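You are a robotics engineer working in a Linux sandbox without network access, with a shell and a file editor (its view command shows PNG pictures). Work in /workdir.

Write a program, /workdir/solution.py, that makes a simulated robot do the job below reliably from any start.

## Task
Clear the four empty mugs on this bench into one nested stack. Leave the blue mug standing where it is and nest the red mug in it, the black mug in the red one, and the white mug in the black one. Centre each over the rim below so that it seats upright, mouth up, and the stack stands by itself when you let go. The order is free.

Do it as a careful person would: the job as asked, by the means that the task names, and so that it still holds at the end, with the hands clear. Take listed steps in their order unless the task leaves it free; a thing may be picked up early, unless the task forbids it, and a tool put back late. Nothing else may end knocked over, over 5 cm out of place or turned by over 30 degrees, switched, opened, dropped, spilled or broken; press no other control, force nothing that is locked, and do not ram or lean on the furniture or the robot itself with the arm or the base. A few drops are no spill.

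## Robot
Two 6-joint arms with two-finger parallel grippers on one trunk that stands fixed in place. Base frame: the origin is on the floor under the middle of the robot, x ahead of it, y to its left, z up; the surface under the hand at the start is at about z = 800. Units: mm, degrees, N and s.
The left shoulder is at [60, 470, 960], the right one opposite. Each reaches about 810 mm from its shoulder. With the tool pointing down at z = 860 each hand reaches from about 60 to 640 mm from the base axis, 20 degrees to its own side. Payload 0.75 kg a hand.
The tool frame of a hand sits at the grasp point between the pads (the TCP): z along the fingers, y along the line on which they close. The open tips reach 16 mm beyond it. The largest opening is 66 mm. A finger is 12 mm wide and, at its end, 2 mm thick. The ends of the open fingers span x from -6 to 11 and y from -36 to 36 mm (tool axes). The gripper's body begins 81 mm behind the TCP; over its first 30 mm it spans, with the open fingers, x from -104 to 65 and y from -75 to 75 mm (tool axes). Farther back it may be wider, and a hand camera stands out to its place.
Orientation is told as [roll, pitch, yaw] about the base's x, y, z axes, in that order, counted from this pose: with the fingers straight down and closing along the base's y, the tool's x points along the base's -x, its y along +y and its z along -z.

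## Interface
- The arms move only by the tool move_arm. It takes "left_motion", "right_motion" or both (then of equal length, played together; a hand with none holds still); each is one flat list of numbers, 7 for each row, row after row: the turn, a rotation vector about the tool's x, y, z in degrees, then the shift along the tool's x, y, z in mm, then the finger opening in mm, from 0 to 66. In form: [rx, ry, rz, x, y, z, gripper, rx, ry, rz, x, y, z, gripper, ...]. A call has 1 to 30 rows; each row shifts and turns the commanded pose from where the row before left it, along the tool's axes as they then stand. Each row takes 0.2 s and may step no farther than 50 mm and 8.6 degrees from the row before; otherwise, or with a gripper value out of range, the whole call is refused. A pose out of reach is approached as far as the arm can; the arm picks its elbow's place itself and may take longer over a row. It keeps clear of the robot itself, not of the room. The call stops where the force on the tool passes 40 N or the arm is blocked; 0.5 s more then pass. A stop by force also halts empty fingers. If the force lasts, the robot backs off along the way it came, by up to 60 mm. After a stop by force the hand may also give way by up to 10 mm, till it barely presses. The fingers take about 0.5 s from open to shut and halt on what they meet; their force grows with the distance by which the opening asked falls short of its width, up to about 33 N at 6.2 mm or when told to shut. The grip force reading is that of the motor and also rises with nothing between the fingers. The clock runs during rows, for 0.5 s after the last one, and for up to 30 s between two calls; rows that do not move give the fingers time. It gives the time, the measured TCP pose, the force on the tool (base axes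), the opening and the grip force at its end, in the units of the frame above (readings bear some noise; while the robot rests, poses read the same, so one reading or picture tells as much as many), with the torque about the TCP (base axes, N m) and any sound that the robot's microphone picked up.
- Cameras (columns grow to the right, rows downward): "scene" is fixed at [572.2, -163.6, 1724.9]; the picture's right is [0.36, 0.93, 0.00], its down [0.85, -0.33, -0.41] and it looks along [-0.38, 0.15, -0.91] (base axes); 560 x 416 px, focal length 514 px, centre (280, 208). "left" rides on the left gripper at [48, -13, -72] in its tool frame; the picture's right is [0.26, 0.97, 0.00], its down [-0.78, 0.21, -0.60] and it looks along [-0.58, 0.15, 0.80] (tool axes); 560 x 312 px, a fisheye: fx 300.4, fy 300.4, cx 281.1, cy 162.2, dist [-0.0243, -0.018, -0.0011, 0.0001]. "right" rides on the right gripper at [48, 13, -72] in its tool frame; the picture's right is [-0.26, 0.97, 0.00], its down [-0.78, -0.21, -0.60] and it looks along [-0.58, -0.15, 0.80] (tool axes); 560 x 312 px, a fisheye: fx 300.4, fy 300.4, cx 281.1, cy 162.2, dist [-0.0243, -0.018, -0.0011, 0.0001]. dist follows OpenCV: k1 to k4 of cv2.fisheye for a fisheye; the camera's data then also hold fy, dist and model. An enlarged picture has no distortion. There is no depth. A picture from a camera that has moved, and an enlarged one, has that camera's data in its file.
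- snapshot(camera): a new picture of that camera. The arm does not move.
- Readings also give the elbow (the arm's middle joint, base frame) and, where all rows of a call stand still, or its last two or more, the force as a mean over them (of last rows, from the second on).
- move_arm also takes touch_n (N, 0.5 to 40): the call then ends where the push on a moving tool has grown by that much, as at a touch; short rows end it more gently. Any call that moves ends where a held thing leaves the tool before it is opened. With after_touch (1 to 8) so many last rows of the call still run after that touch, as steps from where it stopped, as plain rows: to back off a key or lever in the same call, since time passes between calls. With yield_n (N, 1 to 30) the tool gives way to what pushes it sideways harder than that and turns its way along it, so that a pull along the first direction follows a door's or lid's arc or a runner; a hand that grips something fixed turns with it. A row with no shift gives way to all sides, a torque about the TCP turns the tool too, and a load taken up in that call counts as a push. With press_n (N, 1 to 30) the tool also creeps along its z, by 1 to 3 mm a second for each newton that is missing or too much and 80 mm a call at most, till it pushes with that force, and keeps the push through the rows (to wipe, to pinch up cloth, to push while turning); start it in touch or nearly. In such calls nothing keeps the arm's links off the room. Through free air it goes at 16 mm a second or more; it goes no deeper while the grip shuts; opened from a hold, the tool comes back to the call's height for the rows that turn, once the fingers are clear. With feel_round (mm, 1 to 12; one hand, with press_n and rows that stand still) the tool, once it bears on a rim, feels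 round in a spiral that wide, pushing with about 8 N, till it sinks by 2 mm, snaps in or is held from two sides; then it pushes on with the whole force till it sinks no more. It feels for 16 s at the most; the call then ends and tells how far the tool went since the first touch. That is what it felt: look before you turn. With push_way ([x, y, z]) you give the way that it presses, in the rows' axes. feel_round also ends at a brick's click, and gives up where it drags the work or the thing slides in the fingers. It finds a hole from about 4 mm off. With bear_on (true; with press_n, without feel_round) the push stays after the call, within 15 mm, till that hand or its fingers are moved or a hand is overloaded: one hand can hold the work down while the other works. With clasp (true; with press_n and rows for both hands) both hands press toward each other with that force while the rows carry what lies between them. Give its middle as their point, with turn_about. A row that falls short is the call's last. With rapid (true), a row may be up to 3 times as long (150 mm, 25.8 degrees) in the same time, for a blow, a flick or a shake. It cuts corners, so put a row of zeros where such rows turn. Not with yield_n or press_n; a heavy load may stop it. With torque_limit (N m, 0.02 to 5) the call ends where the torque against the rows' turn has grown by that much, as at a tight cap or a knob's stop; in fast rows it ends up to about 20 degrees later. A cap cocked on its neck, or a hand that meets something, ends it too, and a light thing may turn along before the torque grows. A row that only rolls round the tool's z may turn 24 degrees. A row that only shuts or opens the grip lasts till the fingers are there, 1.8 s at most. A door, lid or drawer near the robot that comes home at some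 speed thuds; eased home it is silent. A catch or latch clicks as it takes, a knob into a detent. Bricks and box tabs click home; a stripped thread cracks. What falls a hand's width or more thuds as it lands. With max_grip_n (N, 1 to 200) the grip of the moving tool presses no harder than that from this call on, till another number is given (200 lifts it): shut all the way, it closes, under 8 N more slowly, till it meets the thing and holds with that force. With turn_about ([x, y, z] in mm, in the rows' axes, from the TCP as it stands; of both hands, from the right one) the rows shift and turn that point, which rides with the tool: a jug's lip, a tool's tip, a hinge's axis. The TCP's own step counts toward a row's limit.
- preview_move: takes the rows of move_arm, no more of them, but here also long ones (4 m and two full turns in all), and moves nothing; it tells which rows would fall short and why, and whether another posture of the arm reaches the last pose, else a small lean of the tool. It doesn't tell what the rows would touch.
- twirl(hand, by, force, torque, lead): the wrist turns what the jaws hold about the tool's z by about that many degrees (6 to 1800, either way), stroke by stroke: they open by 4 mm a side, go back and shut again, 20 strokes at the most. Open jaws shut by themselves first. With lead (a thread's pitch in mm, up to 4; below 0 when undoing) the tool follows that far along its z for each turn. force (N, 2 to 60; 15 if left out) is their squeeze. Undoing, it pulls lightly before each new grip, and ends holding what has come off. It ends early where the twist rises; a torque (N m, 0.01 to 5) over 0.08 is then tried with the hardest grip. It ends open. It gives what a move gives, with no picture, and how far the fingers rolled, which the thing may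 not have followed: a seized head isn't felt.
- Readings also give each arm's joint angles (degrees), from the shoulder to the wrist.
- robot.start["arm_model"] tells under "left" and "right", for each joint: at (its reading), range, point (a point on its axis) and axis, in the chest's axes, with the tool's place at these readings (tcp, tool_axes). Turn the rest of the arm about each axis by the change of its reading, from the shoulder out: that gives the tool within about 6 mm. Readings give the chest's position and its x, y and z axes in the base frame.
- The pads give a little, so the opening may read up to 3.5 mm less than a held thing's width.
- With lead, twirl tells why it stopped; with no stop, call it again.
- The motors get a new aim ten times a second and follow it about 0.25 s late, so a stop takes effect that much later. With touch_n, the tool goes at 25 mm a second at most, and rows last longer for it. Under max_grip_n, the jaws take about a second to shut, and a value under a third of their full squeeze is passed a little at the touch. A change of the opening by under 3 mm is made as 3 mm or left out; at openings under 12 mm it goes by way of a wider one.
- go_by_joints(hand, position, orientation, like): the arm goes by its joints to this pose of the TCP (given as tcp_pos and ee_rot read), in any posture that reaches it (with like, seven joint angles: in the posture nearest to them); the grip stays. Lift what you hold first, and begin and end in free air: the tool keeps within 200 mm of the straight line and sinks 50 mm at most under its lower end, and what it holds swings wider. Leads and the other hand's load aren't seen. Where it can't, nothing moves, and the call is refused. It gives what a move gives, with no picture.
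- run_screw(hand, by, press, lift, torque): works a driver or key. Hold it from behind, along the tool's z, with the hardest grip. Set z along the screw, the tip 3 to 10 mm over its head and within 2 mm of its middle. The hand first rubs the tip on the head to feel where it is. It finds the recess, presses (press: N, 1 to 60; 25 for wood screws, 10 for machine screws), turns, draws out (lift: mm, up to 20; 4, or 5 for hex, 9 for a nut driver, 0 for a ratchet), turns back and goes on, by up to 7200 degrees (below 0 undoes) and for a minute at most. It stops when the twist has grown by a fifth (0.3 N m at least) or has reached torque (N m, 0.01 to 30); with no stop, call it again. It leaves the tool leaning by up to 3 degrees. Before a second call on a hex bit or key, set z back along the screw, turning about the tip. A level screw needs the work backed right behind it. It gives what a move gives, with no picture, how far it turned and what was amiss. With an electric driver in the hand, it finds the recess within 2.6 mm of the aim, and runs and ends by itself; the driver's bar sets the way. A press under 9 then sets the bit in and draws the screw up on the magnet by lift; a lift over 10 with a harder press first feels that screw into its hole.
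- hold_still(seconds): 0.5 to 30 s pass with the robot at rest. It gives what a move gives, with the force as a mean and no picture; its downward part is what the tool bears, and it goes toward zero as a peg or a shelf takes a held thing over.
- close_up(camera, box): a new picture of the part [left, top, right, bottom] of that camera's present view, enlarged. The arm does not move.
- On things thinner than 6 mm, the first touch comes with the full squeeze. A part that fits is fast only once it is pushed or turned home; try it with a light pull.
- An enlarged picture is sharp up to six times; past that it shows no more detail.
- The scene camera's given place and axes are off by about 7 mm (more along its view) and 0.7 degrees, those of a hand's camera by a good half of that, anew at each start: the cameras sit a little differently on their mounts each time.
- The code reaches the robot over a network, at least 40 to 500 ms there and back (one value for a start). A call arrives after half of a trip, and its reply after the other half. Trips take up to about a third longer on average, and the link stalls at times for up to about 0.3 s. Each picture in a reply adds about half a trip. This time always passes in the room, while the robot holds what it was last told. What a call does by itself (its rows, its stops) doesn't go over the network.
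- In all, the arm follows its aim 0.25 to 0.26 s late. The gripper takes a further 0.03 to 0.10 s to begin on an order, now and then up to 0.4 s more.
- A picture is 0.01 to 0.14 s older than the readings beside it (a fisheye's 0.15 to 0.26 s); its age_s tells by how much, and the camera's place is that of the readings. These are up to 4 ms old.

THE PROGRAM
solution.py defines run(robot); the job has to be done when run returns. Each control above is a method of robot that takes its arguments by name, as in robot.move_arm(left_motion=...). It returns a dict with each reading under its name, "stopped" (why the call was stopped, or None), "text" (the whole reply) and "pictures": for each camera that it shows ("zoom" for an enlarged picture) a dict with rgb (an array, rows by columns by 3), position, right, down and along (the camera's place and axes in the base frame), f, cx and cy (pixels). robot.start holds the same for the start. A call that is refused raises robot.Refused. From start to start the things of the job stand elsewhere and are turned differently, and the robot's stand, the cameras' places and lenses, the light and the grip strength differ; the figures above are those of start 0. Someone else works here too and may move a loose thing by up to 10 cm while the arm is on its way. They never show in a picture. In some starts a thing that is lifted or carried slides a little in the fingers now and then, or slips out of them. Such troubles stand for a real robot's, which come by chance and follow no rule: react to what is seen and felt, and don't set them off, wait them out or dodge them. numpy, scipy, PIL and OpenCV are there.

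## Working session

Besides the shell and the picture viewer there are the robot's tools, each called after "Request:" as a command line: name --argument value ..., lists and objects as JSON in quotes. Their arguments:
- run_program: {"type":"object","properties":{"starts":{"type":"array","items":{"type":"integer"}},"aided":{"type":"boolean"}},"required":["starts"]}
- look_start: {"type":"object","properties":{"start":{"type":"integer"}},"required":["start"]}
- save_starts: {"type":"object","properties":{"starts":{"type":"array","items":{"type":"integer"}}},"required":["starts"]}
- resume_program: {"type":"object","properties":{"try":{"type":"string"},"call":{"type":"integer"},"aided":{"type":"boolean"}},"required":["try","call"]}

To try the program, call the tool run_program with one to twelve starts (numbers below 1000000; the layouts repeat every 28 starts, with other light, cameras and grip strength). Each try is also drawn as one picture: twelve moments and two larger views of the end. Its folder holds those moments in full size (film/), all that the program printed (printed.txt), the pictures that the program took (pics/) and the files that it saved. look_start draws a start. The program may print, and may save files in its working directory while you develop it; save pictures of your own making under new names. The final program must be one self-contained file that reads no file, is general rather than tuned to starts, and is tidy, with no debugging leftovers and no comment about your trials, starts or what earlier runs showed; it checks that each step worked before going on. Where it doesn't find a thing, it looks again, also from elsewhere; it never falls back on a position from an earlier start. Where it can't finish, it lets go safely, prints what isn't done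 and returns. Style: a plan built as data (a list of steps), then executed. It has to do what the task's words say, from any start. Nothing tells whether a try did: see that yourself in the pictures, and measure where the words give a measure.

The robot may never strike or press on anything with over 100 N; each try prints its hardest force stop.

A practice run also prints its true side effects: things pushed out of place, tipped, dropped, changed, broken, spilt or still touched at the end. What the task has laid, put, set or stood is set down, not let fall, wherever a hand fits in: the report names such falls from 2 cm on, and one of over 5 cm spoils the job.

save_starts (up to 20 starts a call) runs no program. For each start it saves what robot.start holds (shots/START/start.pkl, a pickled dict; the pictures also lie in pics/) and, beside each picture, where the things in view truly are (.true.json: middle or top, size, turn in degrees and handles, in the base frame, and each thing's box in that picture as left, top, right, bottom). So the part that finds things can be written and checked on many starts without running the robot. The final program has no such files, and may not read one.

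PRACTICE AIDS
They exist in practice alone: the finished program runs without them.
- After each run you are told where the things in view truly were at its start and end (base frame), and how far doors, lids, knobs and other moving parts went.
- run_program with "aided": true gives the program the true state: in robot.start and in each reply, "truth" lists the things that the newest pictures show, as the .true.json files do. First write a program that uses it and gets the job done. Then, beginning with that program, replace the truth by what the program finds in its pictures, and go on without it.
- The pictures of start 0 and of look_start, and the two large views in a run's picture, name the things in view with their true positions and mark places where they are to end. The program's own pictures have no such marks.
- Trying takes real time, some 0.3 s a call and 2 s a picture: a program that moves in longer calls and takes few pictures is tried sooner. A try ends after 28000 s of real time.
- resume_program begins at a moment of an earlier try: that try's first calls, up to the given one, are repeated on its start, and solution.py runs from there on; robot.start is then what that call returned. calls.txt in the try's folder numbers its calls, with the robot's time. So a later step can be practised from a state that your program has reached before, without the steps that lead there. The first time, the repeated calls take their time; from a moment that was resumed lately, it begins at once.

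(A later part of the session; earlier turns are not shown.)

```bash
cd /workdir; cat parts/00_head.py parts/10_vision.py parts/15_mugs.py
```

```text
"""Nest the red, the black and the white mug on the blue one.

One hand pinches a mug's rim and carries it over the stack.  The camera of the other hand
measures both rims and steers the mug until it is centred, upright and seated.
Lengths are in mm, angles in degrees, places in the base frame.
"""
import itertools
import math
from dataclasses import dataclass

import cv2
import numpy as np
from scipy.ndimage import gaussian_filter1d, map_coordinates, maximum_filter
from scipy.spatial.transform import Rotation

ORDER = ("blue", "red", "black", "white")       # the finished stack, from the bench up

BENCH = 800.0
MUG_HEIGHT = 95.0
MUG_RADIUS = 40.0
LIP = 2.25                                      # half the wall: radius of the rounded lip
WALL_RADIUS = MUG_RADIUS - LIP
GLAZE_RADIUS = 38.3                             # where the cream lining meets the colour
# The upper arch of the handle: distance from the mug's axis and depth below the rim.
HANDLE_ARCH = np.array([[47, 13], [50, 12.5], [53, 13], [56, 14], [59, 15.5], [62, 18],
                        [65, 21], [68, 25], [70, 30]], float)
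SEAT_DEPTH = 4.5                                # of a nested foot below the rim that holds it
PITCH = MUG_HEIGHT - SEAT_DEPTH
LEVELS = BENCH + MUG_HEIGHT + PITCH * np.arange(len(ORDER))     # of the rims in the stack

UP = np.array([0.0, 0.0, 1.0])


class Setback(Exception):
    """A step did not work out; the job goes on from a fresh look at the bench."""


# ---------------------------------------------------------------- geometry

def unit(v):
    return v / np.linalg.norm(v, axis=-1, keepdims=True)


def level(azimuth):
    """Horizontal unit vector(s) at an azimuth."""
    a = np.radians(azimuth)
    return np.stack([np.cos(a), np.sin(a), np.zeros_like(a)], axis=-1)


def azimuth_of(v):
    return math.degrees(math.atan2(v[1], v[0]))


def wrap(angle):
    return (angle + 180.0) % 360.0 - 180.0


def spin(axis, angle):
    """Rotation matrix (or matrices) about the x, y or z axis, numbered 0, 1, 2."""
    a = np.radians(angle)
    i, j = (axis + 1) % 3, (axis + 2) % 3
    m = np.zeros(np.shape(a) + (3, 3))
    m[..., axis, axis] = 1.0
    m[..., i, i] = m[..., j, j] = np.cos(a)
    m[..., j, i] = np.sin(a)
    m[..., i, j] = -np.sin(a)
    return m


def angle_between(a, b):
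    return math.degrees(math.atan2(np.linalg.norm(np.cross(a, b)), a @ b))


def turn_onto(a, b):
    """The smallest rotation (or rotations) that takes direction a to direction b."""
    normal = np.cross(a, b)
    sine = np.linalg.norm(normal, axis=-1, keepdims=True)
    turn = normal / (sine + 1e-12) * np.arctan2(sine, np.sum(a * b, axis=-1, keepdims=True))
    return Rotation.from_rotvec(turn.reshape(-1, 3)).as_matrix().reshape(*turn.shape, 3)


def spokes(axis, count):
    """Unit vectors evenly spread round an axis."""
    first = unit(np.cross(axis, np.eye(3)[np.argmin(np.abs(axis))]))
    a = np.linspace(0.0, 2 * math.pi, count, endpoint=False)[:, None]
    return np.cos(a) * first + np.sin(a) * np.cross(axis, first)


# ---------------------------------------------------------------- seeing

class View:
    """A picture together with the camera that took it."""

    def __init__(self, picture):
        self.data = picture
        self.rgb = np.asarray(picture["rgb"], np.float32)
        self.pale = self.rgb.min(axis=2)        # high on cream and white, low on every colour
        self.eye = np.array(picture["position"], float)
        axes = [picture[name] for name in ("right", "down", "along")]
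        self.axes = Rotation.from_matrix(axes).as_matrix()

    def project(self, points):
        d = self.data
        local = (np.asarray(points) - self.eye) @ self.axes.T
        if d.get("dist") is None:
            flat = local[..., :2] / np.maximum(local[..., 2:], 1e-6)
        else:
            off = np.maximum(np.linalg.norm(local[..., :2], axis=-1, keepdims=True), 1e-9)
            t = np.arctan2(off, local[..., 2:])
            t = t * (1 + sum(k * t ** (2 * i + 2) for i, k in enumerate(d["dist"])))
            flat = local[..., :2] * t / off
        return flat * [d["f"], d.get("fy", d["f"])] + [d["cx"] - 0.5, d["cy"] - 0.5]

    def scale(self, point):
        """Pixels per mm at a point."""
        return self.data["f"] / np.linalg.norm(point - self.eye)

    def shows(self, pixels):
        height, width = self.pale.shape
        return np.all((pixels > 1) & (pixels < [width - 2, height - 2]), axis=-1)

    @staticmethod
    def sample(image, pixels):
        if image.ndim == 3:
            return np.stack([View.sample(image[..., c], pixels) for c in range(3)], axis=-1)
        return map_coordinates(image, [pixels[..., 1], pixels[..., 0]], order=1, mode="nearest")


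@dataclass
class Rim:
    """The mouth of a mug: its middle, its axis, and the share of its outline that was seen."""
    centre: np.ndarray
    axis: np.ndarray
    seen: float = 0.0

    @property
    def foot(self):
        return self.centre - MUG_HEIGHT * self.axis


def lip_edges(view, centre, axis, radial, white):
    """Points on the sharp edges of a lip, and +1 where the picture pales toward the middle.

    A coloured mug shows the border of its lining.  A white one has no such border, so the
    outline of the rounded lip serves: the outer one behind, the inner one in front.
    """
    if not white:
        return centre + GLAZE_RADIUS * radial, np.ones(len(radial))
    core = centre + WALL_RADIUS * radial - LIP * axis
    sight = unit(view.eye - core)
    rise, facing = sight @ axis, np.sum(sight * radial, axis=1)
    grazing = unit(rise[:, None] * radial - facing[:, None] * axis)
    sign = np.where(facing < 0.3 * np.abs(rise), 1.0, -1.0)
    return core + LIP * sign[:, None] * grazing, sign


def inward_normals(pixels):
    """Normals of a closed outline in the picture, pointing to its inside."""
    along = np.roll(pixels, -1, axis=0) - np.roll(pixels, 1, axis=0)
    normals = unit(np.stack([-along[:, 1], along[:, 0]], axis=1))
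    return normals * np.sign(np.sum(normals * (pixels.mean(axis=0) - pixels)))


def fit_rim(view, guess, white, reach=3.0, tilt_doubt=10.0):
    """Pull a rim onto the edges in the picture that lie within `reach` of its outline."""
    centre, axis = guess.centre.copy(), guess.axis.copy()
    scale = view.scale(centre)
    blur = max(0.8, 0.2 * scale)
    doubt = np.array([40.0] * 3 + [math.radians(tilt_doubt)] * 2)
    swing = spokes(guess.axis, 4)[:2]
    start_radial = spokes(guess.axis, 144)
    state = np.zeros(5)

    def placed(s):
        turn = Rotation.from_rotvec(s[3:] @ swing)
        return guess.centre + s[:3], turn.apply(guess.axis), turn.apply(start_radial)

    def outline(s):
        return view.project(lip_edges(view, *placed(s), white)[0])

    for width in np.maximum(np.geomspace(reach, 0.45, 6) * scale, 1.0):
        centre, axis, radial = placed(state)
        points, sign = lip_edges(view, centre, axis, radial, white)
        pixels = view.project(points)
        normals = inward_normals(view.project(centre + WALL_RADIUS * radial))
        steps = np.arange(-2 * width - 3, 2 * width + 3.01, 0.5)
        across = pixels[:, None] + steps[None, :, None] * normals[:, None]
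        sideways = 0.4 * scale * normals[:, None, ::-1] * [1, -1]
        profile = sum(view.sample(view.pale, across + k * sideways) for k in (-1, 0, 1)) / 3
        slope = 2 * sign[:, None] * gaussian_filter1d(profile, 2 * blur, axis=1, order=1)
        before, here, after = slope[:, :-2], slope[:, 1:-1], slope[:, 2:]
        peaks = np.where((here >= before) & (here > after), np.maximum(here, 0), 0)
        best = np.argmax(peaks * np.exp(-0.5 * (steps[1:-1] / width) ** 2), axis=1)
        at = np.arange(len(best)), best
        bend = np.minimum(before[at] - 2 * here[at] + after[at], -1e-6)
        offset = steps[1:-1][best] + 0.25 * (before[at] - after[at]) / bend
        strength = np.clip((peaks[at] * blur - 2.0) / 6.0, 0, 1) * view.shows(pixels)

        deltas = np.diag([0.1] * 3 + [0.002] * 2)
        jacobian = np.stack([np.sum((outline(state + d) - pixels) * normals, axis=1) / d.sum()
                             for d in deltas], axis=1)
        jacobian[np.abs(jacobian * deltas.diagonal()).max(axis=1) > 0.3 * scale] = 0
        change = np.zeros(5)
        for limit in np.geomspace(2.0, 0.8, 6) * width:
            miss = offset - jacobian @ change
            weight = strength * np.maximum(1 - (miss / limit) ** 2, 0) ** 2
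            weighted = jacobian.T * weight / (0.3 * scale) ** 2
            change = np.linalg.solve(weighted @ jacobian + np.diag(doubt ** -2),
                                     weighted @ offset - state / doubt ** 2)
        state = state + change
    on_line = np.abs(offset - jacobian @ change) < max(0.3 * scale, 0.6)
    return Rim(*placed(state)[:2], float(np.mean(on_line & (strength > 0.3))))


def rim_guesses(view, guess, spread, tilt, count=4):
    """The likeliest places of a pale ring within `spread` and `tilt` of a guess."""
    cell = 1.5
    shrink = 1 / max(cell * view.scale(guess.centre), 1.0)
    small = cv2.resize(np.sqrt(view.pale), None, fx=shrink, fy=shrink,
                       interpolation=cv2.INTER_AREA)
    small = cv2.GaussianBlur(small, (0, 0), 0.8)
    slope = np.stack(np.gradient(small)[::-1], axis=-1)
    slope /= np.linalg.norm(slope, axis=-1, keepdims=True) + 0.5
    sight = guess.centre - view.eye
    sides = spokes(unit(sight), 4)[:2]
    to_pixels = (view.project(guess.centre + sides) - view.project(guess.centre)) * shrink
    span = int(spread * np.abs(to_pixels).max()) + 1
    pad = span + 1
    slope = np.pad(slope, ((2 * pad, 2 * pad), (2 * pad, 2 * pad), (0, 0)))
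    swing = spokes(guess.axis, 4)[:2]
    tilts = np.radians(np.linspace(-tilt, tilt, 2 * math.ceil(tilt / 5) + 1))
    stretch = min(spread / np.linalg.norm(sight), 0.2)
    depths = np.linspace(-stretch, stretch, 2 * math.ceil(stretch / 0.05) + 1)

    shapes, scores = [], []
    for depth, a, b in itertools.product(depths, tilts, tilts):
        centre = guess.centre + depth * sight
        axis = unit(guess.axis + a * swing[0] + b * swing[1])
        pixels = view.project(centre + (GLAZE_RADIUS + 0.5) * spokes(axis, 40))
        normals = inward_normals(pixels)
        cells = np.round((pixels + 0.5) * shrink - 0.5).astype(int)
        cells = np.clip(cells, -pad, np.array(small.shape[::-1]) + pad - 1) + 2 * pad
        score = sum(slope[y - span:y + span + 1, x - span:x + span + 1] @ n
                    for (x, y), n in zip(cells, normals))
        shapes.append((centre, axis))
        scores.append(score)
    scores = np.array(scores)
    best = scores.max(axis=0)
    rows, columns = np.nonzero(best == maximum_filter(best, 5))
    guesses = []
    for k in np.argsort(-best[rows, columns])[:count]:
        centre, axis = shapes[np.argmax(scores[:, rows[k], columns[k]])]
        shift = np.linalg.solve(to_pixels.T, [columns[k] - span, rows[k] - span]) @ sides
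        guesses.append(Rim(centre + shift, axis))
    return guesses


def colour_of(view, rim):
    """The colour of the glaze round a rim, judged against the pale lining beside it."""
    rim = fit_rim(view, rim, white=False, tilt_doubt=1.0)
    radial = spokes(rim.axis, 72)
    facing = radial @ unit(view.eye - rim.centre)

    def ring(offset, where):
        pixels = view.project(rim.centre + (GLAZE_RADIUS + offset) * radial[where])
        return np.median(view.sample(view.rgb, pixels), axis=0) + 1.0

    flanks = np.abs(facing) < 0.3
    lining = ring(-1.4, flanks)
    red, green, blue = ring(1.0, facing > -0.1) / lining
    if red > 1.7 * green:
        return "red"
    if blue > 1.4 * red:
        return "blue"
    if facing.max() > 0.6:
        wall = rim.centre + GLAZE_RADIUS * radial[facing > 0.6 * facing.max()] - 30 * rim.axis
        shade = np.median(view.sample(view.pale, view.project(wall))) / lining.min()
        return "white" if shade > 0.1 else "black"
    hollow = ring(-6.5, flanks).min()
    broad_lip = ring(-3.3, flanks).min() - hollow > 0.4 * (lining.min() - hollow)
    return "white" if broad_lip else "black"


def find_rim(view, guess, colour, spread, tilt=10.0, least=0.45):
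    """The best seen rim near a guess, or None."""
    if view is None:
        return None
    rims = [fit_rim(view, g, colour == "white") for g in rim_guesses(view, guess, spread, tilt)]
    rims = [rim for rim in rims if rim.seen >= least
            and np.linalg.norm(rim.centre - guess.centre) < 1.5 * spread + 10]
    return max(rims, key=lambda rim: rim.seen, default=None)


def handle_azimuth(view, rim):
    """The direction in which both edges of the handle's arch show, seen from above."""
    turns = np.arange(0.0, 360.0, 2.0)
    tipped = turn_onto(UP, rim.axis)
    out, aside = (level(turns + by)[:, None] @ tipped.T for by in (0, 90))
    arch = rim.centre + HANDLE_ARCH[:, :1] * out - HANDLE_ARCH[:, 1:] * rim.axis
    along = unit(np.gradient(arch, axis=1))
    across = unit(np.cross(along, view.eye - arch))
    sideways = np.sum(across * aside, axis=-1, keepdims=True)
    half_width = np.sqrt(4.5 ** 2 + (7.0 ** 2 - 4.5 ** 2) * sideways ** 2)
    shade = np.log(cv2.GaussianBlur(view.rgb, (0, 0), 0.8) + 15)

    def edge(sign):
        offsets = np.arange(-2.4, 2.5, 0.6)[:, None, None, None]
        strip = view.sample(shade, view.project(arch + sign * (half_width + offsets) * across))
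        step = np.linalg.norm(strip[2:] - strip[:-2], axis=-1).max(axis=0)
        return (step / (step + 0.25)).mean(axis=1)

    return float(turns[np.argmax(gaussian_filter1d(edge(1) * edge(-1), 1.0, mode="wrap"))])


def ring_places(view, heights):
    """Middles of level pale rings at these heights over the bench, the clearest first."""
    cell = 2.0
    xs, ys = np.arange(170, 700, cell), np.arange(-560, 560, cell)
    around = np.stack(np.meshgrid(*[np.arange(-23, 24) * cell] * 2, indexing="ij"), axis=-1)
    radius = np.linalg.norm(around, axis=-1, keepdims=True) + 1e-6
    kernel = -around / radius * np.exp(-0.5 * ((radius - GLAZE_RADIUS - 1) / 1.2) ** 2)
    kernel /= np.linalg.norm(kernel, axis=-1).sum()
    found = []
    for height in heights:
        grid = np.stack([*np.meshgrid(xs, ys, indexing="ij"), np.full((len(xs), len(ys)), height)],
                        axis=-1)
        pixels = view.project(grid)
        plan = cv2.GaussianBlur(np.sqrt(view.sample(view.pale, pixels)), (0, 0), 0.6)
        slope = np.stack(np.gradient(plan), axis=-1) * view.shows(pixels)[..., None]
        slope /= np.linalg.norm(slope, axis=-1, keepdims=True) + 0.4
        score = sum(cv2.filter2D(slope[..., k], -1, kernel[..., k]) for k in (0, 1))
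        for i, j in zip(*np.nonzero((score == maximum_filter(score, 15)) & (score > 0.17))):
            found.append((score[i, j], grid[i, j]))
    places = []
    for _, place in sorted(found, key=lambda f: -f[0]):
        if all(np.linalg.norm(view.project(place) - view.project(p)) > 35 * view.scale(p)
               for p in places):
            places.append(place)
    return places[:8]
```

```bash
cd /workdir; cat parts/20_arm.py
```

```text
# ---------------------------------------------------------------- arms

OPEN = 66.0
TOOL_DOWN = np.diag([-1.0, 1.0, -1.0])
# Waist, shoulder, elbow, forearm roll, wrist pitch, wrist roll.  Plans keep within these limits,
# which leave room for corrections before an end stop, the stretched elbow or the straight wrist.
JOINT_LOW = np.array([-120.0, -75.0, 40.0, -120.0, 16.0, -160.0])
JOINT_HIGH = np.array([120.0, 60.0, 155.0, 120.0, 114.0, 160.0])
# A moving joint trails its command by its sag plus, against the motion, its friction.
JOINT_SAG = np.array([0.0, -0.4, 0.0, 0.0, -0.1, 0.0])
JOINT_FRICTION = np.array([0.17, 0.95, 0.5, 0.3, 0.35, 0.3])
JOINT_NEAR = np.array([0.03, 0.04, 0.05, 0.15, 0.12, 0.2])
# The gripper as balls in the tool's frame; a finger's y counts from the face of its pad.
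FINGER_BALLS = [(1, 2, 9, 7), (2, 6, -12, 11), (3, 14, -38, 18), (0, 22, -66, 24)]
HAND_BALLS = [(0, -50, -105, 30), (0, 0, -105, 30), (0, 50, -105, 30), (-75, 0, -102, 34),
              (0, 0, -145, 38), (0, 0, -195, 40)]


@dataclass
class Pose:
    """Place and axes of a tool; both may hold a whole batch."""
    place: np.ndarray
    axes: np.ndarray

    def shifted(self, by):
        return Pose(self.place + by, self.axes)

    def carry(self, points):
        """Points given in the tool's frame, in the base frame."""
        return self.place[..., None, :] + points @ np.swapaxes(self.axes, -1, -2)

    def __getitem__(self, index):
        return Pose(self.place[index], self.axes[index])


def between(a, b, step, turn):
    """Even steps from pose a up to pose b, none longer than `step` or `turn`."""
    swing = Rotation.from_matrix(a.axes.T @ b.axes).as_rotvec()
    count = math.ceil(max(np.linalg.norm(b.place - a.place) / step,
                          np.degrees(np.linalg.norm(swing)) / turn, 1.0))
    return [Pose(a.place + share * (b.place - a.place),
                 a.axes @ Rotation.from_rotvec(share * swing).as_matrix())
            for share in np.linspace(0, 1, count + 1)[1:]]


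class Arm:
    """Kinematics of one arm, and moves that make up for the friction in its joints."""

    def __init__(self, robot, side):
        self.robot, self.side = robot, side
        start = robot.start
        model = start["arm_model"][side]
        shoulder, elbow, wrist = (np.array(model["point"][i]) for i in (1, 3, 5))
        self.shoulder = shoulder + start["chest position"]
        self.upper, self.fore, self.hand = (
            np.linalg.norm(b - a) for a, b in itertools.pairwise(
                (shoulder, elbow, wrist, np.array(model["tcp"]))))
        self.bend = angle_between(UP, elbow - shoulder) * np.sign(
            np.cross(UP, elbow - shoulder) @ model["axis"][1]) - model["at"][1]
        self.range = np.delete(model["range"], 2, axis=0).T + [[1.0], [-1.0]]
        self.read(start)
        self.command = self.pose
        self.opening = OPEN
        self.routes = 0                         # planned so far: each search takes a new seed
        self.load = ()                          # balls round what it holds, in the tool's frame
        self.sag, self.friction, self.way = JOINT_SAG, JOINT_FRICTION, np.zeros(6)
        camera = View(start["pictures"][side])
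        self.camera = Pose(self.pose.axes.T @ (camera.eye - self.pose.place),
                           self.pose.axes.T @ camera.axes.T)

    @property
    def load_axis(self):
        return unit(self.load[0, :3] - self.load[1, :3])

    def read(self, reply):
        turn = Rotation.from_euler("xyz", reply[f"{self.side}_ee_rot"], degrees=True)
        self.pose = Pose(np.array(reply[f"{self.side}_tcp_pos"], float),
                         turn.as_matrix() @ TOOL_DOWN)
        self.joints = self.solve(self.pose)
        self.width = reply[f"{self.side}_width"]

    def links(self, joints):
        """Elbow, wrist and tool pose for joint angles."""
        waist, lift, fold, roll, pitch, twist = np.moveaxis(joints, -1, 0)
        base = spin(2, waist)
        fore = base @ spin(1, lift + fold)
        axes = fore @ spin(2, roll) @ spin(1, pitch) @ spin(2, twist)
        elbow = self.shoulder + self.upper * (base @ spin(1, lift + self.bend))[..., 2]
        wrist = elbow + self.fore * fore[..., 2]
        return elbow, wrist, Pose(wrist + self.hand * axes[..., 2], axes)

    def tool(self, joints):
        return self.links(joints)[2]

    def balls(self, joints, opening, load=()):
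        """Balls (x, y, z, radius) that cover the fingers, the hand, a load and the forearm."""
        elbow, wrist, tool = self.links(joints)
        fingers = [(x, sign * (opening / 2 + y), z, r)
                   for x, y, z, r in FINGER_BALLS for sign in (1, -1)]
        hand = np.array([*fingers, *HAND_BALLS, (*self.camera.place, 20.0), *load])
        forearm = np.stack([wrist + t * (elbow - wrist) for t in (0.2, 0.45, 0.7, 1.0)], axis=-2)
        centres = np.concatenate([tool.carry(hand[:, :3]), forearm], axis=-2)
        radii = np.concatenate([hand[:, 3], [38.0, 38.0, 38.0, 50.0]])
        return np.concatenate([centres, np.broadcast_to(radii[:, None], centres[..., :1].shape)],
                              axis=-1)

    def solve(self, pose):
        """Joint angles for a tool pose; out of reach, those of the arm nearly stretched."""
        x, y, z = np.moveaxis(pose.place - self.hand * pose.axes[..., 2] - self.shoulder, -1, 0)
        cosine = (x * x + y * y + z * z - self.upper ** 2 - self.fore ** 2) / (
            2 * self.upper * self.fore)
        knee = np.arccos(np.clip(cosine, -1, 0.975))
        waist = np.degrees(np.arctan2(y, x))
        lift = np.degrees(np.arctan2(np.hypot(x, y), z) - np.arctan2(
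            self.fore * np.sin(knee), self.upper + self.fore * np.cos(knee))) - self.bend
        fold = np.degrees(knee) + self.bend
        m = np.swapaxes(spin(2, waist) @ spin(1, lift + fold), -1, -2) @ pose.axes
        wrist = np.degrees([np.arctan2(m[..., 1, 2], m[..., 0, 2]),
                            np.arccos(np.clip(m[..., 2, 2], -1, 1)),
                            np.arctan2(m[..., 2, 1], -m[..., 2, 0])])
        return np.stack([waist, lift, fold, *wrist], axis=-1)

    def follow(self, poses):
        """Send the command through the poses, one row each unless a step is too long for that."""
        stops = [self.command]
        for pose in poses:
            stops += between(stops[-1], pose, 45.0, 8.0)
        rows = [[*Rotation.from_matrix(a.axes.T @ b.axes).as_rotvec(degrees=True),
                 *(a.axes.T @ (b.place - a.place)), self.opening]
                for a, b in itertools.pairwise(stops)]
        for first in range(0, len(rows), 30):
            motion = [float(v) for row in rows[first:first + 30] for v in row]
            reply = self.robot.move_arm(**{f"{self.side}_motion": motion})
            self.read(reply)
            if reply["stopped"]:
                self.command = self.pose
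                raise Setback(f"the {self.side} arm was stopped ({reply['stopped']})")
            if "out of reach" in reply["text"]:
                self.command = self.pose
                self.robot.go_by_joints(hand=self.side, position=reply[f"{self.side}_tcp_pos"],
                                        orientation=reply[f"{self.side}_ee_rot"],
                                        like=reply[f"{self.side}_joint angles"])
                raise Setback(f"the {self.side} arm fell short")
            self.command = stops[min(first + 30, len(rows))]

    def trace(self, path):
        """Take the joints along a path, leading each by its sag and friction, and learn those."""
        before = anchor = self.joints
        lead = self.solve(self.command) - before
        way, commands = np.zeros(6), []
        for joints in path:
            due = np.abs(joints - anchor) > JOINT_NEAR
            way = np.where(due, np.sign(joints - anchor), way)
            anchor = np.where(due, joints, anchor)
            lead = np.where(way != 0, self.sag + way * self.friction, lead)
            commands.append(np.clip(np.where(way != 0, joints, anchor) + lead, *self.range))
        self.follow([self.tool(q) for q in commands + commands[-1:]])
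        stuck = (np.abs(self.joints - before) < JOINT_NEAR / 2) & (
            way * (path[-1] - self.joints) > JOINT_NEAR)
        trail = commands[-1] - self.joints + 0.1 * way * stuck
        if np.abs(self.joints - before).max() < 20:
            turned = way * self.way < 0
            self.friction = np.clip(self.friction + turned * way * (trail - lead) / 2,
                                    0.4 * JOINT_FRICTION, 1.8 * JOINT_FRICTION)
        self.sag = np.where(way != 0, np.clip(trail - way * self.friction, -2.0, 2.0), self.sag)
        self.way = np.where(way != 0, way, self.way)

    def travel(self, waypoints, pace=30.0):
        """Move smoothly through joint waypoints, at most `pace` mm a row."""
        if not len(self.load):
            self.sag = JOINT_SAG
        corners = np.array([self.joints, *waypoints])
        path = np.concatenate([corners[:1]] + [np.linspace(a, b, 41)[1:]
                                               for a, b in itertools.pairwise(corners)])
        tools = self.tool(path)
        turns = Rotation.from_matrix(tools.axes)
        effort = np.max([np.linalg.norm(np.diff(tools.place, axis=0), axis=1) / pace,
                         np.degrees((turns[:-1].inv() * turns[1:]).magnitude()) / (0.2 * pace),
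                         np.abs(np.diff(path, axis=0)).max(axis=1) / (0.3 * pace)], axis=0)
        done = np.concatenate([[0.0], np.cumsum(effort + 1e-9)])
        count = math.ceil(done[-1]) + 3
        speed = np.minimum(np.minimum(np.arange(1, count + 1), np.arange(count, 0, -1)), 4)
        marks = np.cumsum(speed) / speed.sum() * done[-1]
        self.trace(np.stack([np.interp(marks, done, column) for column in path.T], axis=1))

    def glide(self, target, pace=8.0):
        """Move the tool along a straight line."""
        self.trace([self.solve(pose) for pose in between(self.pose, target, pace, 2.0)])

    def settle(self, target, near=0.6, tries=5, pace=8.0):
        """Glide to a pose until the readings agree with it; returns the distance left."""
        for _ in range(tries):
            self.glide(target, pace)
            turn = Rotation.from_matrix(self.pose.axes.T @ target.axes).magnitude()
            left = np.linalg.norm(target.place - self.pose.place)
            if left < near and math.degrees(turn) < 0.7 * near:
                break
        return left

    def grip(self, opening):
        self.opening = opening
        self.follow([self.command] * 4)

    def look(self):
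        return View(self.robot.snapshot(camera=self.side)["pictures"][self.side])

    def aimed(self, target, azimuth, dip, distance, roll):
        """Tool pose that puts the target in the middle of this hand's picture."""
        camera = spin(2, azimuth) @ spin(1, 90.0 + dip) @ spin(2, 90.0 + roll)
        axes = camera @ self.camera.axes.T
        place = target - np.asarray(distance)[..., None] * camera[..., 2] - axes @ self.camera.place
        return Pose(place, axes)


def close_up(robot, camera, view, points, margin):
    """An enlarged picture of the points, with a margin in mm round them; None if out of view."""
    points = np.atleast_2d(points)
    pixels, border = view.project(points), margin * view.scale(points.mean(axis=0))
    if not view.shows(pixels).all():
        return None
    low = np.maximum(pixels.min(axis=0) - border, 0)
    high = np.minimum(pixels.max(axis=0) + border, view.pale.shape[::-1])
    reply = robot.close_up(camera=camera, box=[float(v) for v in (*low, *high)])
    return View(reply["pictures"]["zoom"])
```

```bash
cd /workdir; cat parts/30_plan.py
```

```text
# ---------------------------------------------------------------- planning

GRIP_DEPTH = 12.0                               # of the pads' middle below the rim
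GRIP_OPENING = 36.0
LEANS = (15.0, 25.0, 35.0, 45.0)                # the hand leans back to reach far and high
HEADINGS = np.arange(-150.0, 151.0, 10.0)
LIFT = 60.0                                     # takes the fingers off a rim
CARRY = 32.0                                    # a mug travels this low over the bench
CLUTTER = (560.0, 970.0)                        # equipment may stand beyond this x, up to this z
HOVER = 45.0                                    # gap over the stack before the camera steers
ASIDE = 55.0                                    # a mug waits this far aside while the stack is measured


@dataclass
class Mug:
    rim: Rim
    handle: float

    @property
    def storey(self):
        """0 on the bench, 1 in a mug on the bench, and so on."""
        return int(np.argmin(np.abs(LEVELS - self.rim.centre[2])))

    def balls(self):
        """Balls round the handle."""
        root = self.rim.centre + 57 * level(self.handle)
        return np.array([[*(root - depth * UP), 20.0] for depth in (28, 55)])


@dataclass
class Grasp:
    """A pinch on the rim: by which arm, leaning how far, on which side of the mug."""
    arm: Arm
    lean: float
    side: int

    def pose(self, rim, heading):
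        axes = spin(2, heading) @ spin(1, -self.lean) @ TOOL_DOWN
        offset = self.side * WALL_RADIUS * axes[..., 1] - GRIP_DEPTH * UP + 2.0 * level(heading)
        tipped = turn_onto(UP, rim.axis)
        return Pose(rim.centre + offset @ tipped.T, tipped @ axes)

    def look_pose(self, rim, heading):
        """A pose short of the rim from which the hand's camera sees all of it."""
        back = LIFT * UP - (15.0 + 0.75 * self.lean) * level(heading)
        return self.pose(rim, heading).shifted(back @ turn_onto(UP, rim.axis).T)

    def wait_pose(self, rim, heading):
        back = unit((self.arm.shoulder - rim.centre) * [1, 1, 0])
        return self.pose(rim, heading).shifted(HOVER * UP + ASIDE * back)

    def held_centre(self, tool):
        """Where the middle of the rim is if it sits in the fingers as meant."""
        meant = self.pose(Rim(np.zeros(3), UP), 0.0)
        return tool.place - tool.axes @ meant.axes.T @ meant.place

    def load(self, handle):
        """Balls round the held mug in the tool's frame; `handle` counts from the heading.

        The first two lie on its axis, the upper one first.
        """
        mug = Mug(Rim(np.zeros(3), UP), handle)
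        foot = [[*(28 * u - 83 * UP), 12.0] for u in spokes(UP, 6)]
        balls = np.vstack([[0, 0, -20, 42], [0, 0, -55, 40], foot, mug.balls()])
        meant = self.pose(mug.rim, 0.0)
        balls[:, :3] = (balls[:, :3] - meant.place) @ meant.axes
        return balls


@dataclass
class Transfer:
    """How a mug gets from its place to a goal, and the posture of the arm that watches."""
    cost: float
    grasp: Grasp
    pick_heading: float
    goal: Rim
    goal_heading: float
    watch_posture: np.ndarray | None

    def moved(self, mug):
        return Mug(Rim(self.goal.centre, UP), mug.handle + self.goal_heading - self.pick_heading)


def gap_between(balls, others):
    """The least gap from each set of balls to another set."""
    apart = np.linalg.norm(balls[..., :, None, :3] - others[:, :3], axis=-1)
    return (apart - balls[..., 3:] - others[:, 3]).min(axis=(-1, -2))


def over_bench(balls):
    return (balls[..., 2] - balls[..., 3] - BENCH).min(axis=-1)


def room(balls, mugs):
    """The least gap from each set of balls to the mugs."""
    gap = np.full(balls.shape[:-2], np.inf)
    for mug in mugs:
        out = np.linalg.norm(balls[..., :2] - mug.rim.centre[:2], axis=-1) - MUG_RADIUS
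        over = balls[..., 2] - mug.rim.centre[2]
        body = np.hypot(np.maximum(out, 0), np.maximum(over, 0)) + np.minimum(
            np.maximum(out, over), 0)
        gap = np.min([gap, (body - balls[..., 3]).min(axis=-1),
                      gap_between(balls, mug.balls())], axis=0)
    return gap


def trespass(balls):
    """How deep each set of balls reaches in among the equipment at the back of the bench."""
    depth = np.minimum(balls[..., 0] - CLUTTER[0], CLUTTER[1] - balls[..., 2]) + balls[..., 3]
    return np.maximum(depth.max(axis=-1), 0)


def strain(joints):
    """Cost of a posture: it grows toward the joints' limits and is infinite beyond them."""
    spare = np.minimum(joints - JOINT_LOW, JOINT_HIGH - joints)
    cost = 3 * np.exp(-np.maximum(spare, 0) / [10, 8, 12, 20, 8, 15]).sum(axis=-1)
    return np.where(spare.min(axis=-1) > 0, cost, np.inf)


def crowding(gap, least):
    """Cost of a gap: it grows as the gap shrinks and is infinite below the least."""
    return np.where(gap > least, 3 * np.exp(-np.maximum(gap - least, 0) / 15), np.inf)


def reach_costs(grasp, poses, mugs):
    """For each heading, the cost of the worst of these tool poses."""
    joints = np.array([grasp.arm.solve(pose) for pose in poses])
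    balls = grasp.arm.balls(joints, GRIP_OPENING)
    gap = np.minimum(room(balls, mugs), over_bench(balls) + 10)
    return (strain(joints) + crowding(gap, 18.0) + trespass(balls) / 20).max(axis=0)


def pick_costs(grasp, mug, others):
    pose = grasp.pose(mug.rim, HEADINGS)
    poses = [pose, pose.shifted(LIFT * UP), grasp.look_pose(mug.rim, HEADINGS)]
    off_handle = np.abs(wrap(HEADINGS + 90 * grasp.side - mug.handle))
    return reach_costs(grasp, poses, others) + crowding(off_handle, 50.0) / 2


def place_costs(grasp, goal, others):
    pose = grasp.pose(goal, HEADINGS)
    return reach_costs(grasp, [pose, pose.shifted(LIFT * UP)], others)


def hidden_share(eyes, points, balls, size):
    """For each eye, the share of the points hidden by the balls, scaled by `size`."""
    rays = points - eyes[:, None]
    length = np.linalg.norm(rays, axis=-1, keepdims=True)
    to_ball = balls[..., :3] - eyes[:, None]
    along = np.clip((rays / length) @ np.swapaxes(to_ball, -1, -2), 0, length)
    miss = np.sum(to_ball ** 2, axis=-1)[:, None] - 2 * along * (
        (rays / length) @ np.swapaxes(to_ball, -1, -2)) + along ** 2
    return np.any(miss < (size * balls[..., None, :, 3]) ** 2, axis=-1).mean(axis=1)


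def plan_watch(watcher, grasp, heading, goal, mugs):
    """Cost and joints of the best posture from which to watch a rim come down to its goal."""
    centre = goal.centre
    azimuth, dip, distance, roll = (v.ravel() for v in np.meshgrid(
        np.arange(-165.0, 180.0, 15.0), (38.0, 45.0, 52.0), (240.0, 280.0, 320.0),
        np.arange(-150.0, 151.0, 30.0)))
    joints = watcher.solve(watcher.aimed(centre, azimuth, dip, distance, roll))
    cost = strain(joints) / 2 + np.abs(dip - 45) / 15 + (distance - 240) / 80 + np.abs(roll) / 200
    joints, cost = joints[np.isfinite(cost)], cost[np.isfinite(cost)]
    if not len(cost):
        return np.inf, None
    balls = watcher.balls(joints, OPEN)
    eyes = watcher.tool(joints).carry(watcher.camera.place[None])[:, 0]
    seat = grasp.pose(goal, heading)
    seated, raised, waiting = (
        grasp.arm.balls(grasp.arm.solve(pose), GRIP_OPENING)
        for pose in (seat, seat.shifted(LIFT * UP), grasp.wait_pose(goal, heading)))
    cost += crowding(gap_between(balls, np.vstack([seated, raised, waiting])), 45.0)
    cost += crowding(room(balls, mugs), 40.0) + trespass(balls) / 20
    rim = centre + GLAZE_RADIUS * spokes(UP, 36)
    rims = np.vstack([rim - PITCH * UP, rim, rim + HOVER * UP])
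    cost += 20 * hidden_share(eyes, rim, seated, 0.85)
    cost += 20 * hidden_share(eyes, rim - PITCH * UP, waiting, 0.85)
    cost += 25 * hidden_share(eyes, rims, balls[:, :2 * len(FINGER_BALLS)], 1.3)
    return cost.min(), joints[np.argmin(cost)]


def plan_lookout(arm, target, mugs):
    """Joints that point a hand's camera at a target from well above the mugs, or None."""
    azimuth, dip, roll = (v.ravel() for v in np.meshgrid(
        np.arange(-90.0, 91.0, 15.0), (45.0, 55.0, 65.0), np.arange(-150.0, 181.0, 30.0)))
    joints = arm.solve(arm.aimed(target, azimuth, dip, 380.0, roll))
    balls = arm.balls(joints, OPEN)
    cost = strain(joints) + crowding(room(balls, mugs), 50.0) + crowding(over_bench(balls), 190.0)
    return joints[np.argmin(cost)] if np.isfinite(cost.min()) else None


def plan_transfer(arms, mug, others, goal, failed, watched):
    """The best way to take a mug to a goal, or None; grasps that have failed count as worse."""
    options = []
    for (arm, other), lean, side in itertools.product((arms, arms[::-1]), LEANS, (1, -1)):
        grasp = Grasp(arm, lean, side)
        pick, place = pick_costs(grasp, mug, others), place_costs(grasp, goal, others)
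        cost = pick.min() + lean / 15 + 2 * failed.count(grasp)
        options += [(cost + place[k], grasp, other, HEADINGS[np.argmin(pick)], HEADINGS[k])
                    for k in np.argsort(place)[:5]]
    best = None
    for cost, grasp, other, pick_heading, goal_heading in sorted(options, key=lambda o: o[0]):
        limit = best.cost if best else np.inf
        if cost >= limit:
            break
        extra, posture = plan_watch(other, grasp, goal_heading, goal, others) if watched else (0, None)
        if cost + extra < limit:
            best = Transfer(cost + extra, grasp, pick_heading, goal, goal_heading, posture)
    return best


def rate_routes(arm, corners, mugs, other_arm):
    """Costs of routes through joint waypoints; infinite for one that may touch something."""
    path = np.concatenate([np.linspace(corners[:, k], corners[:, k + 1], 8, axis=1)
                           for k in range(corners.shape[1] - 1)], axis=1)
    balls = arm.balls(path, arm.opening, arm.load)
    other_balls = other_arm.balls(other_arm.joints, other_arm.opening, other_arm.load)
    gap = np.min([room(balls, mugs), over_bench(balls) + 30,
                  gap_between(balls, other_balls) - 15], axis=0)
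    tools = arm.tool(path)
    # Near its ends a route may be as tight as they are.
    from_ends = np.linalg.norm(tools.place[:, :, None] - tools.place[:, None, [0, -1]], axis=-1)
    end_gaps = gap[:, None, [0, -1]]
    wanted = np.minimum((end_gaps + 0.25 * from_ends).min(axis=-1), 55.0)
    least = np.minimum((end_gaps + 0.05 * from_ends).min(axis=-1) - 8, 22.0)
    outside = np.maximum(JOINT_LOW - corners, corners - JOINT_HIGH)[:, 1:-1].max(axis=(1, 2))
    cost = (np.abs(np.diff(path, axis=1)).max(axis=2).sum(axis=1) + 20 * np.maximum(outside, 0)
            + 8 * np.maximum(wanted - gap, 0).max(axis=1) + 4 * trespass(balls).max(axis=1))
    if len(arm.load):                           # keep it upright, and low in case it slips
        steps = np.linalg.norm(np.diff(tools.place, axis=1), axis=-1)
        axis = tools.axes[:, 1:] @ arm.load_axis
        cost += np.sum(steps * (np.degrees(np.arccos(np.clip(axis[..., 2], -1, 1))) / 40
                                + (tools.place[:, 1:, 2] - LEVELS[0]) / 150), axis=1)
    return cost + 1e4 * np.maximum(least - gap, 0).max(axis=1), np.all(gap >= least, axis=1)


def plan_route(arm, goal, mugs, other_arm):
    """Joint waypoints to a posture, clear of the mugs and the other arm: a random search."""
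    rng = np.random.default_rng(arm.routes)
    arm.routes += 1
    count, vias = 160, 3
    start, end = arm.pose.place, arm.tool(goal).place
    share = np.sort(rng.uniform(0, 1, (count, vias, 1)), axis=1)
    place = start + share * (end - start)
    if len(arm.load):
        place[:count // 2, :2, 2], place[:count // 2, 2, 2] = min(start[2], end[2]), end[2]
    place += rng.uniform([-130, -130, 0], [90, 130, 230], (count, 1, 3)) * rng.uniform(
        0, 1, (count, 1, 3)) ** [1, 1, 2]
    share[0, :, 0] = np.linspace(0, 1, vias + 2)[1:-1]
    place[0] = arm.tool(arm.joints + share[0] * (goal - arm.joints)).place
    for scatter in (50.0, 30.0, 15.0, 0.0):
        axes = arm.tool(arm.joints + share * (goal - arm.joints)).axes
        if len(arm.load):
            axes = turn_onto(axes @ arm.load_axis, UP) @ axes
        ends = [np.broadcast_to(joints, (count, 1, 6)) for joints in (arm.joints, goal)]
        corners = np.concatenate([ends[0], arm.solve(Pose(place, axes)), ends[1]], axis=1)
        cost, clear = rate_routes(arm, corners, mugs, other_arm)
        best = np.argmin(cost)
        if clear[best] and cost[best] < np.abs(goal - arm.joints).max() + 25:
            break
        vary = rng.normal(0, scatter, (count, vias, 4)) * (rng.uniform(0, 1, (count, vias, 4)) < 0.5)
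        vary[0] = 0
        place, share = place[best] + vary[..., :3], np.clip(share[best] + vary[..., 3:] / 300, 0, 1)
    if not clear[best]:
        raise Setback(f"there is no clear way for the {arm.side} arm")
    return list(corners[best, 1:])
```

```bash
cd /workdir; cat parts/40_job.py
```

```text
# ---------------------------------------------------------------- the job

PINCHED = (2.0, 14.0)                           # finger opening with a mug's wall in between
LOOSE = 14.0                                    # the fingers are off the wall but still round it
GOOD_TILT, MOST_TILT = 2.0, 6.0                 # of a nested mug: aimed at, and put up with
LOOKOUTS = ((330.0, 0.0), (470.0, 0.0), (450.0, 250.0), (300.0, 330.0))     # x, y to the arm's side
ROUNDS = 12


class Job:
    """What is known of the bench, and the steps of the plan; each checks its own outcome."""

    def __init__(self, robot):
        self.robot = robot
        self.arms = [Arm(robot, side) for side in ("left", "right")]
        self.mugs = {}                          # the standing mugs by colour
        self.spots = []                         # places on the bench where a mug has stood
        self.failed = []                        # grasps that came to nothing
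        self.transfer = self.held = None        # the transfer under way and the mug in the fingers
        self.watch_view = None                  # the watching hand's picture, ...
        self.base = self.top = None             # ... the lower and upper rim as it sees them, ...
        self.upright = None                     # ... and the turn that takes its slant out

    # ------------------------------------------------------------ helpers

    @property
    def holder(self):
        return self.transfer.grasp.arm

    @property
    def watcher(self):
        return self.other(self.holder)

    def other(self, arm):
        return self.arms[arm is self.arms[0]]

    def go(self, arm, joints, pace=45.0):
        arm.travel(plan_route(arm, joints, list(self.mugs.values()), self.other(arm)), pace)

    def park(self, arm):
        place = np.array([250.0, 1.1 * arm.shoulder[1], 1120.0])
        if np.linalg.norm(arm.pose.place - place) > 40:
            arm.opening = OPEN
            self.go(arm, arm.solve(Pose(place, spin(1, -20.0) @ TOOL_DOWN)))

    def sight(self, arm, view, guess, colour, spread, tilt=10.0):
        """Measure a rim near a guess in an enlarged picture of a hand's camera."""
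        zoom = close_up(self.robot, arm.side, view, guess.centre, MUG_RADIUS + spread + 12)
        rim = find_rim(zoom, guess, colour, spread, tilt)
        if rim is None:
            raise Setback(f"the {colour} mug is not where it should be")
        return rim

    def check_hold(self, colour):
        if not PINCHED[0] < self.holder.width < PINCHED[1]:
            raise Setback(f"the {colour} mug is not in the fingers")

    def misfit(self, colour, spread, tilt):
        """Look at the upper mug: offset of its foot from the seat, and its axis."""
        self.top = self.sight(self.watcher, self.watch_view, self.top, colour, spread, tilt)
        offset = self.upright @ (self.top.foot - self.base.centre + SEAT_DEPTH * self.base.axis)
        DBG("seat", self, offset, self.upright @ self.top.axis, self.top)
        return offset, self.upright @ self.top.axis

    # ------------------------------------------------------------ knowing and planning

    def mugs_in(self, camera, view, heights):
        """The mugs whose rims a picture shows, by colour."""
        found = {}
        for place in ring_places(view, heights):
            rim = fit_rim(view, Rim(place, UP), white=False, tilt_doubt=3.0)
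            zoom = rim.seen > 0.5 and close_up(self.robot, camera, view, rim.centre - 20 * UP, 95.0)
            if not zoom:
                continue
            colour = colour_of(zoom, rim)
            rim = fit_rim(zoom, rim, colour == "white")
            DBG("ring", self, camera, colour, rim)
            if rim.seen < 0.7:
                continue
            slant = np.eye(3) if camera == "scene" else turn_onto(rim.axis, UP)
            ray = slant @ (rim.centre - zoom.eye)
            height = LEVELS[np.argmin(np.abs(LEVELS - zoom.eye[2] - ray[2]))]
            centre = zoom.eye + ray * (height - zoom.eye[2]) / ray[2]
            found.setdefault(colour, Mug(Rim(centre, UP), handle_azimuth(zoom, rim)))
        return found

    def with_covered(self, found):
        """The mugs found, and those known to stand under them."""
        mugs = dict(found)
        for colour, mug in found.items():
            for k in range(mug.storey):
                known = self.mugs.get(ORDER[k])
                if known and known.storey == k:
                    centre = np.array([*mug.rim.centre[:2], LEVELS[k]])
                    mugs.setdefault(ORDER[k], Mug(Rim(centre, known.rim.axis), known.handle))
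            known = self.mugs.get(colour)
            if known and mug.storey and known.storey == mug.storey:
                mug.rim.axis = known.rim.axis
        return mugs

    def survey(self):
        """Find all mugs with the scene camera, else with the hands' cameras as well."""
        for arm in self.arms:
            self.park(arm)
        found = {}
        for camera, view, heights in self.outlooks():
            found = self.mugs_in(camera, view, heights) | found
            mugs = self.with_covered(found)
            if len(mugs) == len(ORDER):
                break
        DBG("survey", self, found)
        missing = [colour for colour in ORDER if colour not in mugs]
        self.mugs |= mugs
        self.spots += [mug.rim.centre for mug in found.values() if not mug.storey]
        for arm in self.arms:
            self.park(arm)
        if missing:
            raise Setback(f"no upright {' or '.join(missing)} mug is to be seen")

    def outlooks(self):
        """Pictures of the bench from one place after another."""
        for _ in range(2):
            yield "scene", View(self.robot.snapshot(camera="scene")["pictures"]["scene"]), LEVELS
        for arm in self.arms:
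            for x, y in LOOKOUTS:
                target = np.array([x, math.copysign(y, arm.shoulder[1]), LEVELS[0]])
                posture = plan_lookout(arm, target, list(self.mugs.values()))
                if posture is not None:
                    self.go(arm, posture)
                    yield arm.side, arm.look(), (LEVELS[:, None] + [-20, 0, 20]).ravel()
            self.park(arm)

    def nested(self):
        """How many mugs, from the blue one up, stand in the stack as they should."""
        count = 1
        while count < len(ORDER):
            mug = self.mugs[ORDER[count]]
            if mug.storey != count or angle_between(mug.rim.axis, UP) > MOST_TILT:
                break
            count += 1
        return count

    def others(self, colour):
        return [mug for name, mug in self.mugs.items() if name != colour]

    def stack_goal(self, colour):
        below = self.mugs[ORDER[ORDER.index(colour) - 1]].rim
        return Rim(below.centre + PITCH * unit(below.axis + UP), UP)

    def plan_shift(self, colour, goal):
        """A transfer to a free spot on the bench from where the mug can be taken to its goal."""
        mug, others = self.mugs[colour], self.others(colour)
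        spots = np.concatenate([np.linspace(a, b, 9)[:, :2] for a in self.spots for b in self.spots])
        spots = np.unique(np.round(spots / 20) * 20, axis=0)
        free = np.min([np.linalg.norm(spots - other.rim.centre[:2], axis=1) for other in others], axis=0)
        far = np.max([np.linalg.norm(spots - arm.shoulder[:2], axis=1) for arm in self.arms], axis=0)
        order = np.argsort(far - np.minimum(free, 160))
        options = []
        for k in order[free[order] > 125][:24:2]:
            spot = Rim(np.array([*spots[k], LEVELS[0]]), UP)
            shift = plan_transfer(self.arms, mug, others, spot, self.failed, watched=False)
            onward = shift and plan_transfer(self.arms, shift.moved(mug), others, goal, [], False)
            if onward:
                options.append((shift.cost + onward.cost, shift))
        if not options:
            raise Setback(f"the {colour} mug is out of reach")
        return min(options, key=lambda option: option[0])[1]

    def next_steps(self):
        """The steps that bring the next mug into the stack, or to a place from where it can be."""
        colour = ORDER[self.nested()]
        mug, goal = self.mugs[colour], self.stack_goal(colour)
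        nest = not mug.storey and plan_transfer(self.arms, mug, self.others(colour), goal,
                                                self.failed, watched=True)
        self.transfer = nest or self.plan_shift(colour, goal)
        DBG("choose", self)
        if nest:
            steps = (self.reach, self.lift, self.carry, self.watch, self.seat, self.withdraw,
                     self.inspect)
        else:
            steps = (self.reach, self.lift, self.carry, self.set_down, self.withdraw)
        return [(step, colour) for step in steps]

    # ------------------------------------------------------------ steps

    def reach(self, colour):
        """Bring the open fingers round the rim, steered by the hand's own camera."""
        arm, grasp, heading = self.holder, self.transfer.grasp, self.transfer.pick_heading
        rim, slant = self.mugs[colour].rim, np.eye(3)
        arm.opening = GRIP_OPENING
        self.go(arm, arm.solve(grasp.look_pose(rim, heading)))
        for spread in (35.0, 15.0, 15.0, 15.0):
            tcp = arm.pose.place
            guess = Rim(tcp + slant @ (rim.centre - tcp), slant @ rim.axis)
            seen = self.sight(arm, arm.look(), guess, colour, spread)
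            slant = turn_onto(rim.axis, seen.axis)
            rim = Rim(tcp + slant.T @ (seen.centre - tcp), rim.axis)
            wanted = grasp.look_pose(rim, heading)
            wanted.axes = slant @ wanted.axes
            DBG("approach", self, seen, rim.centre, wanted)
            if np.linalg.norm(wanted.place - tcp) < 6 and angle_between(
                    wanted.axes[:, 2], arm.pose.axes[:, 2]) < 2:
                break
            arm.glide(wanted)
        wanted = grasp.pose(rim, heading)
        left = arm.settle(Pose(wanted.place, slant @ wanted.axes), near=1.5, tries=4)
        DBG("down", self, left)
        if left > 10:
            raise Setback(f"the fingers did not get round the rim of the {colour} mug")

    def lift(self, colour):
        arm = self.holder
        arm.grip(0.0)
        DBG("shut", self)
        self.check_hold(colour)
        self.held = colour, self.mugs.pop(colour)
        self.pinched_at = arm.pose
        arm.load = self.transfer.grasp.load(self.held[1].handle - self.transfer.pick_heading)
        arm.settle(arm.pose.shifted(CARRY * UP), near=8.0, tries=2)
        DBG("lifted", self)
        self.check_hold(colour)

    def watch(self, colour):
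        """Point the free hand's camera at the stack and measure its top rim."""
        arm, below = self.watcher, ORDER[ORDER.index(colour) - 1]
        rim = self.mugs[below].rim
        self.go(arm, self.transfer.watch_posture)
        self.robot.hold_still(seconds=0.5)
        self.watch_view = arm.look()
        seen = self.sight(arm, self.watch_view, rim, below, 50.0)
        self.base = self.sight(arm, self.watch_view, seen, below, 10.0, 2.0)
        self.upright = turn_onto(self.base.axis, rim.axis)
        DBG("watch", self, seen)

    def carry(self, colour):
        arm, transfer = self.holder, self.transfer
        if transfer.watch_posture is None:
            over = transfer.grasp.pose(transfer.goal, transfer.goal_heading).shifted(CARRY * UP)
        else:
            over = transfer.grasp.wait_pose(transfer.goal, transfer.goal_heading)
        self.go(arm, arm.solve(over), 25.0)
        DBG("carried", self, over)
        self.check_hold(colour)

    def lower(self, colour):
        """Steer the held mug into its seat: it may only be as low as it is centred and upright."""
        arm = self.holder
        for _ in range(25):
            offset, axis = self.misfit(colour, 10.0, 5.0)
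            gap = offset[2]
            error = np.linalg.norm(offset[:2]) + 0.7 * angle_between(axis, UP)
            if error < 3.5 and gap < 3.4:
                return
            if gap < SEAT_DEPTH:                # no pushing sideways against the lower rim
                shift = np.array([0.0, 0.0, (1.5 if error < 3.5 else 9.0) - gap])
                turn = np.eye(3)
            else:
                height = (25.0 if error > 8 else 13.0 if error > 3
                          else 7.5 if error > 1.5 or gap > 11 else 0.6)
                shift, turn = height * UP - offset, turn_onto(axis, UP)
            foot = self.transfer.grasp.held_centre(arm.pose) - MUG_HEIGHT * axis
            arm.glide(Pose(foot + shift + turn @ (arm.pose.place - foot), turn @ arm.pose.axes), 4.0)
            self.check_hold(colour)
            up = self.upright.T @ turn @ axis
            self.top = Rim(self.top.foot + self.upright.T @ shift + MUG_HEIGHT * up, up)
        raise Setback(f"the {colour} mug does not go into its seat")

    def seat(self, colour):
        """Lower the mug and loosen the fingers; if it then leans, pinch it again and repeat."""
        arm, transfer, up = self.holder, self.transfer, self.upright.T @ UP
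        arm.glide(transfer.grasp.pose(transfer.goal, transfer.goal_heading).shifted(HOVER * UP))
        self.top = Rim(self.base.centre + (PITCH + HOVER) * up, up)
        self.misfit(colour, 45.0, 15.0)
        for tries_left in (2, 1, 0):
            self.lower(colour)
            arm.grip(LOOSE)
            DBG("opened", self)
            if angle_between(self.misfit(colour, 10.0, 5.0)[1], UP) < GOOD_TILT or not tries_left:
                break
            arm.grip(0.0)
            self.check_hold(colour)
            arm.glide(arm.pose.shifted(12 * UP), 4.0)
        self.let_go()

    def set_down(self, colour):
        self.holder.settle(self.transfer.grasp.pose(self.transfer.goal, self.transfer.goal_heading),
                           near=4.0, tries=2)
        self.check_hold(colour)
        self.let_go()

    def let_go(self):
        """Open the fingers round a mug that stands at the transfer's goal."""
        (colour, mug), transfer = self.held, self.transfer
        self.holder.grip(GRIP_OPENING - 6)
        self.holder.load, self.held = (), None
        self.mugs[colour] = transfer.moved(mug)

    def withdraw(self, colour):
        start = self.holder.pose
        self.holder.glide(start.shifted(LIFT * UP))
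        if self.holder.pose.place[2] - start.place[2] < 0.6 * LIFT:
            raise Setback(f"the fingers did not come clear of the {colour} mug")

    def inspect(self, colour):
        """With the hand away, see how the mug stands."""
        offset, axis = self.misfit(colour, 25.0, 20.0)
        rim = self.mugs[colour].rim
        self.mugs[colour].rim = Rim(rim.centre + offset + MUG_HEIGHT * (axis - UP), axis)
        if angle_between(axis, UP) > MOST_TILT:
            raise Setback(f"the {colour} mug leans")

    def recover(self):
        """Put back what is held, and get the hand clear of the mugs."""
        if self.transfer is None:
            return
        arm, transfer = self.holder, self.transfer
        self.failed.append(transfer.grasp)
        if self.held and PINCHED[0] < arm.width < PINCHED[1]:
            colour, mug = self.held
            transfer.goal = Rim(transfer.grasp.held_centre(self.pinched_at), UP)
            transfer.goal_heading, transfer.watch_posture = transfer.pick_heading, None
            self.park(self.watcher)
            self.carry(colour)
            self.set_down(colour)
        else:
            arm.load, self.held = (), None
            arm.grip(GRIP_OPENING)
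        arm.glide(arm.pose.shifted(LIFT * UP))
        self.transfer = None


def run(robot):
    job = Job(robot)
    for _ in range(ROUNDS):
        try:
            job.survey()
            if job.nested() == len(ORDER):
                print("The four mugs stand in one stack.")
                return
            for step, colour in job.next_steps():
                step(colour)
            job.transfer, job.failed = None, []
        except (Setback, robot.Refused) as setback:
            print(f"Setback: {setback}.")
            DBG("SETBACK", job, setback)
            job.recover()
    print("Not done")
```

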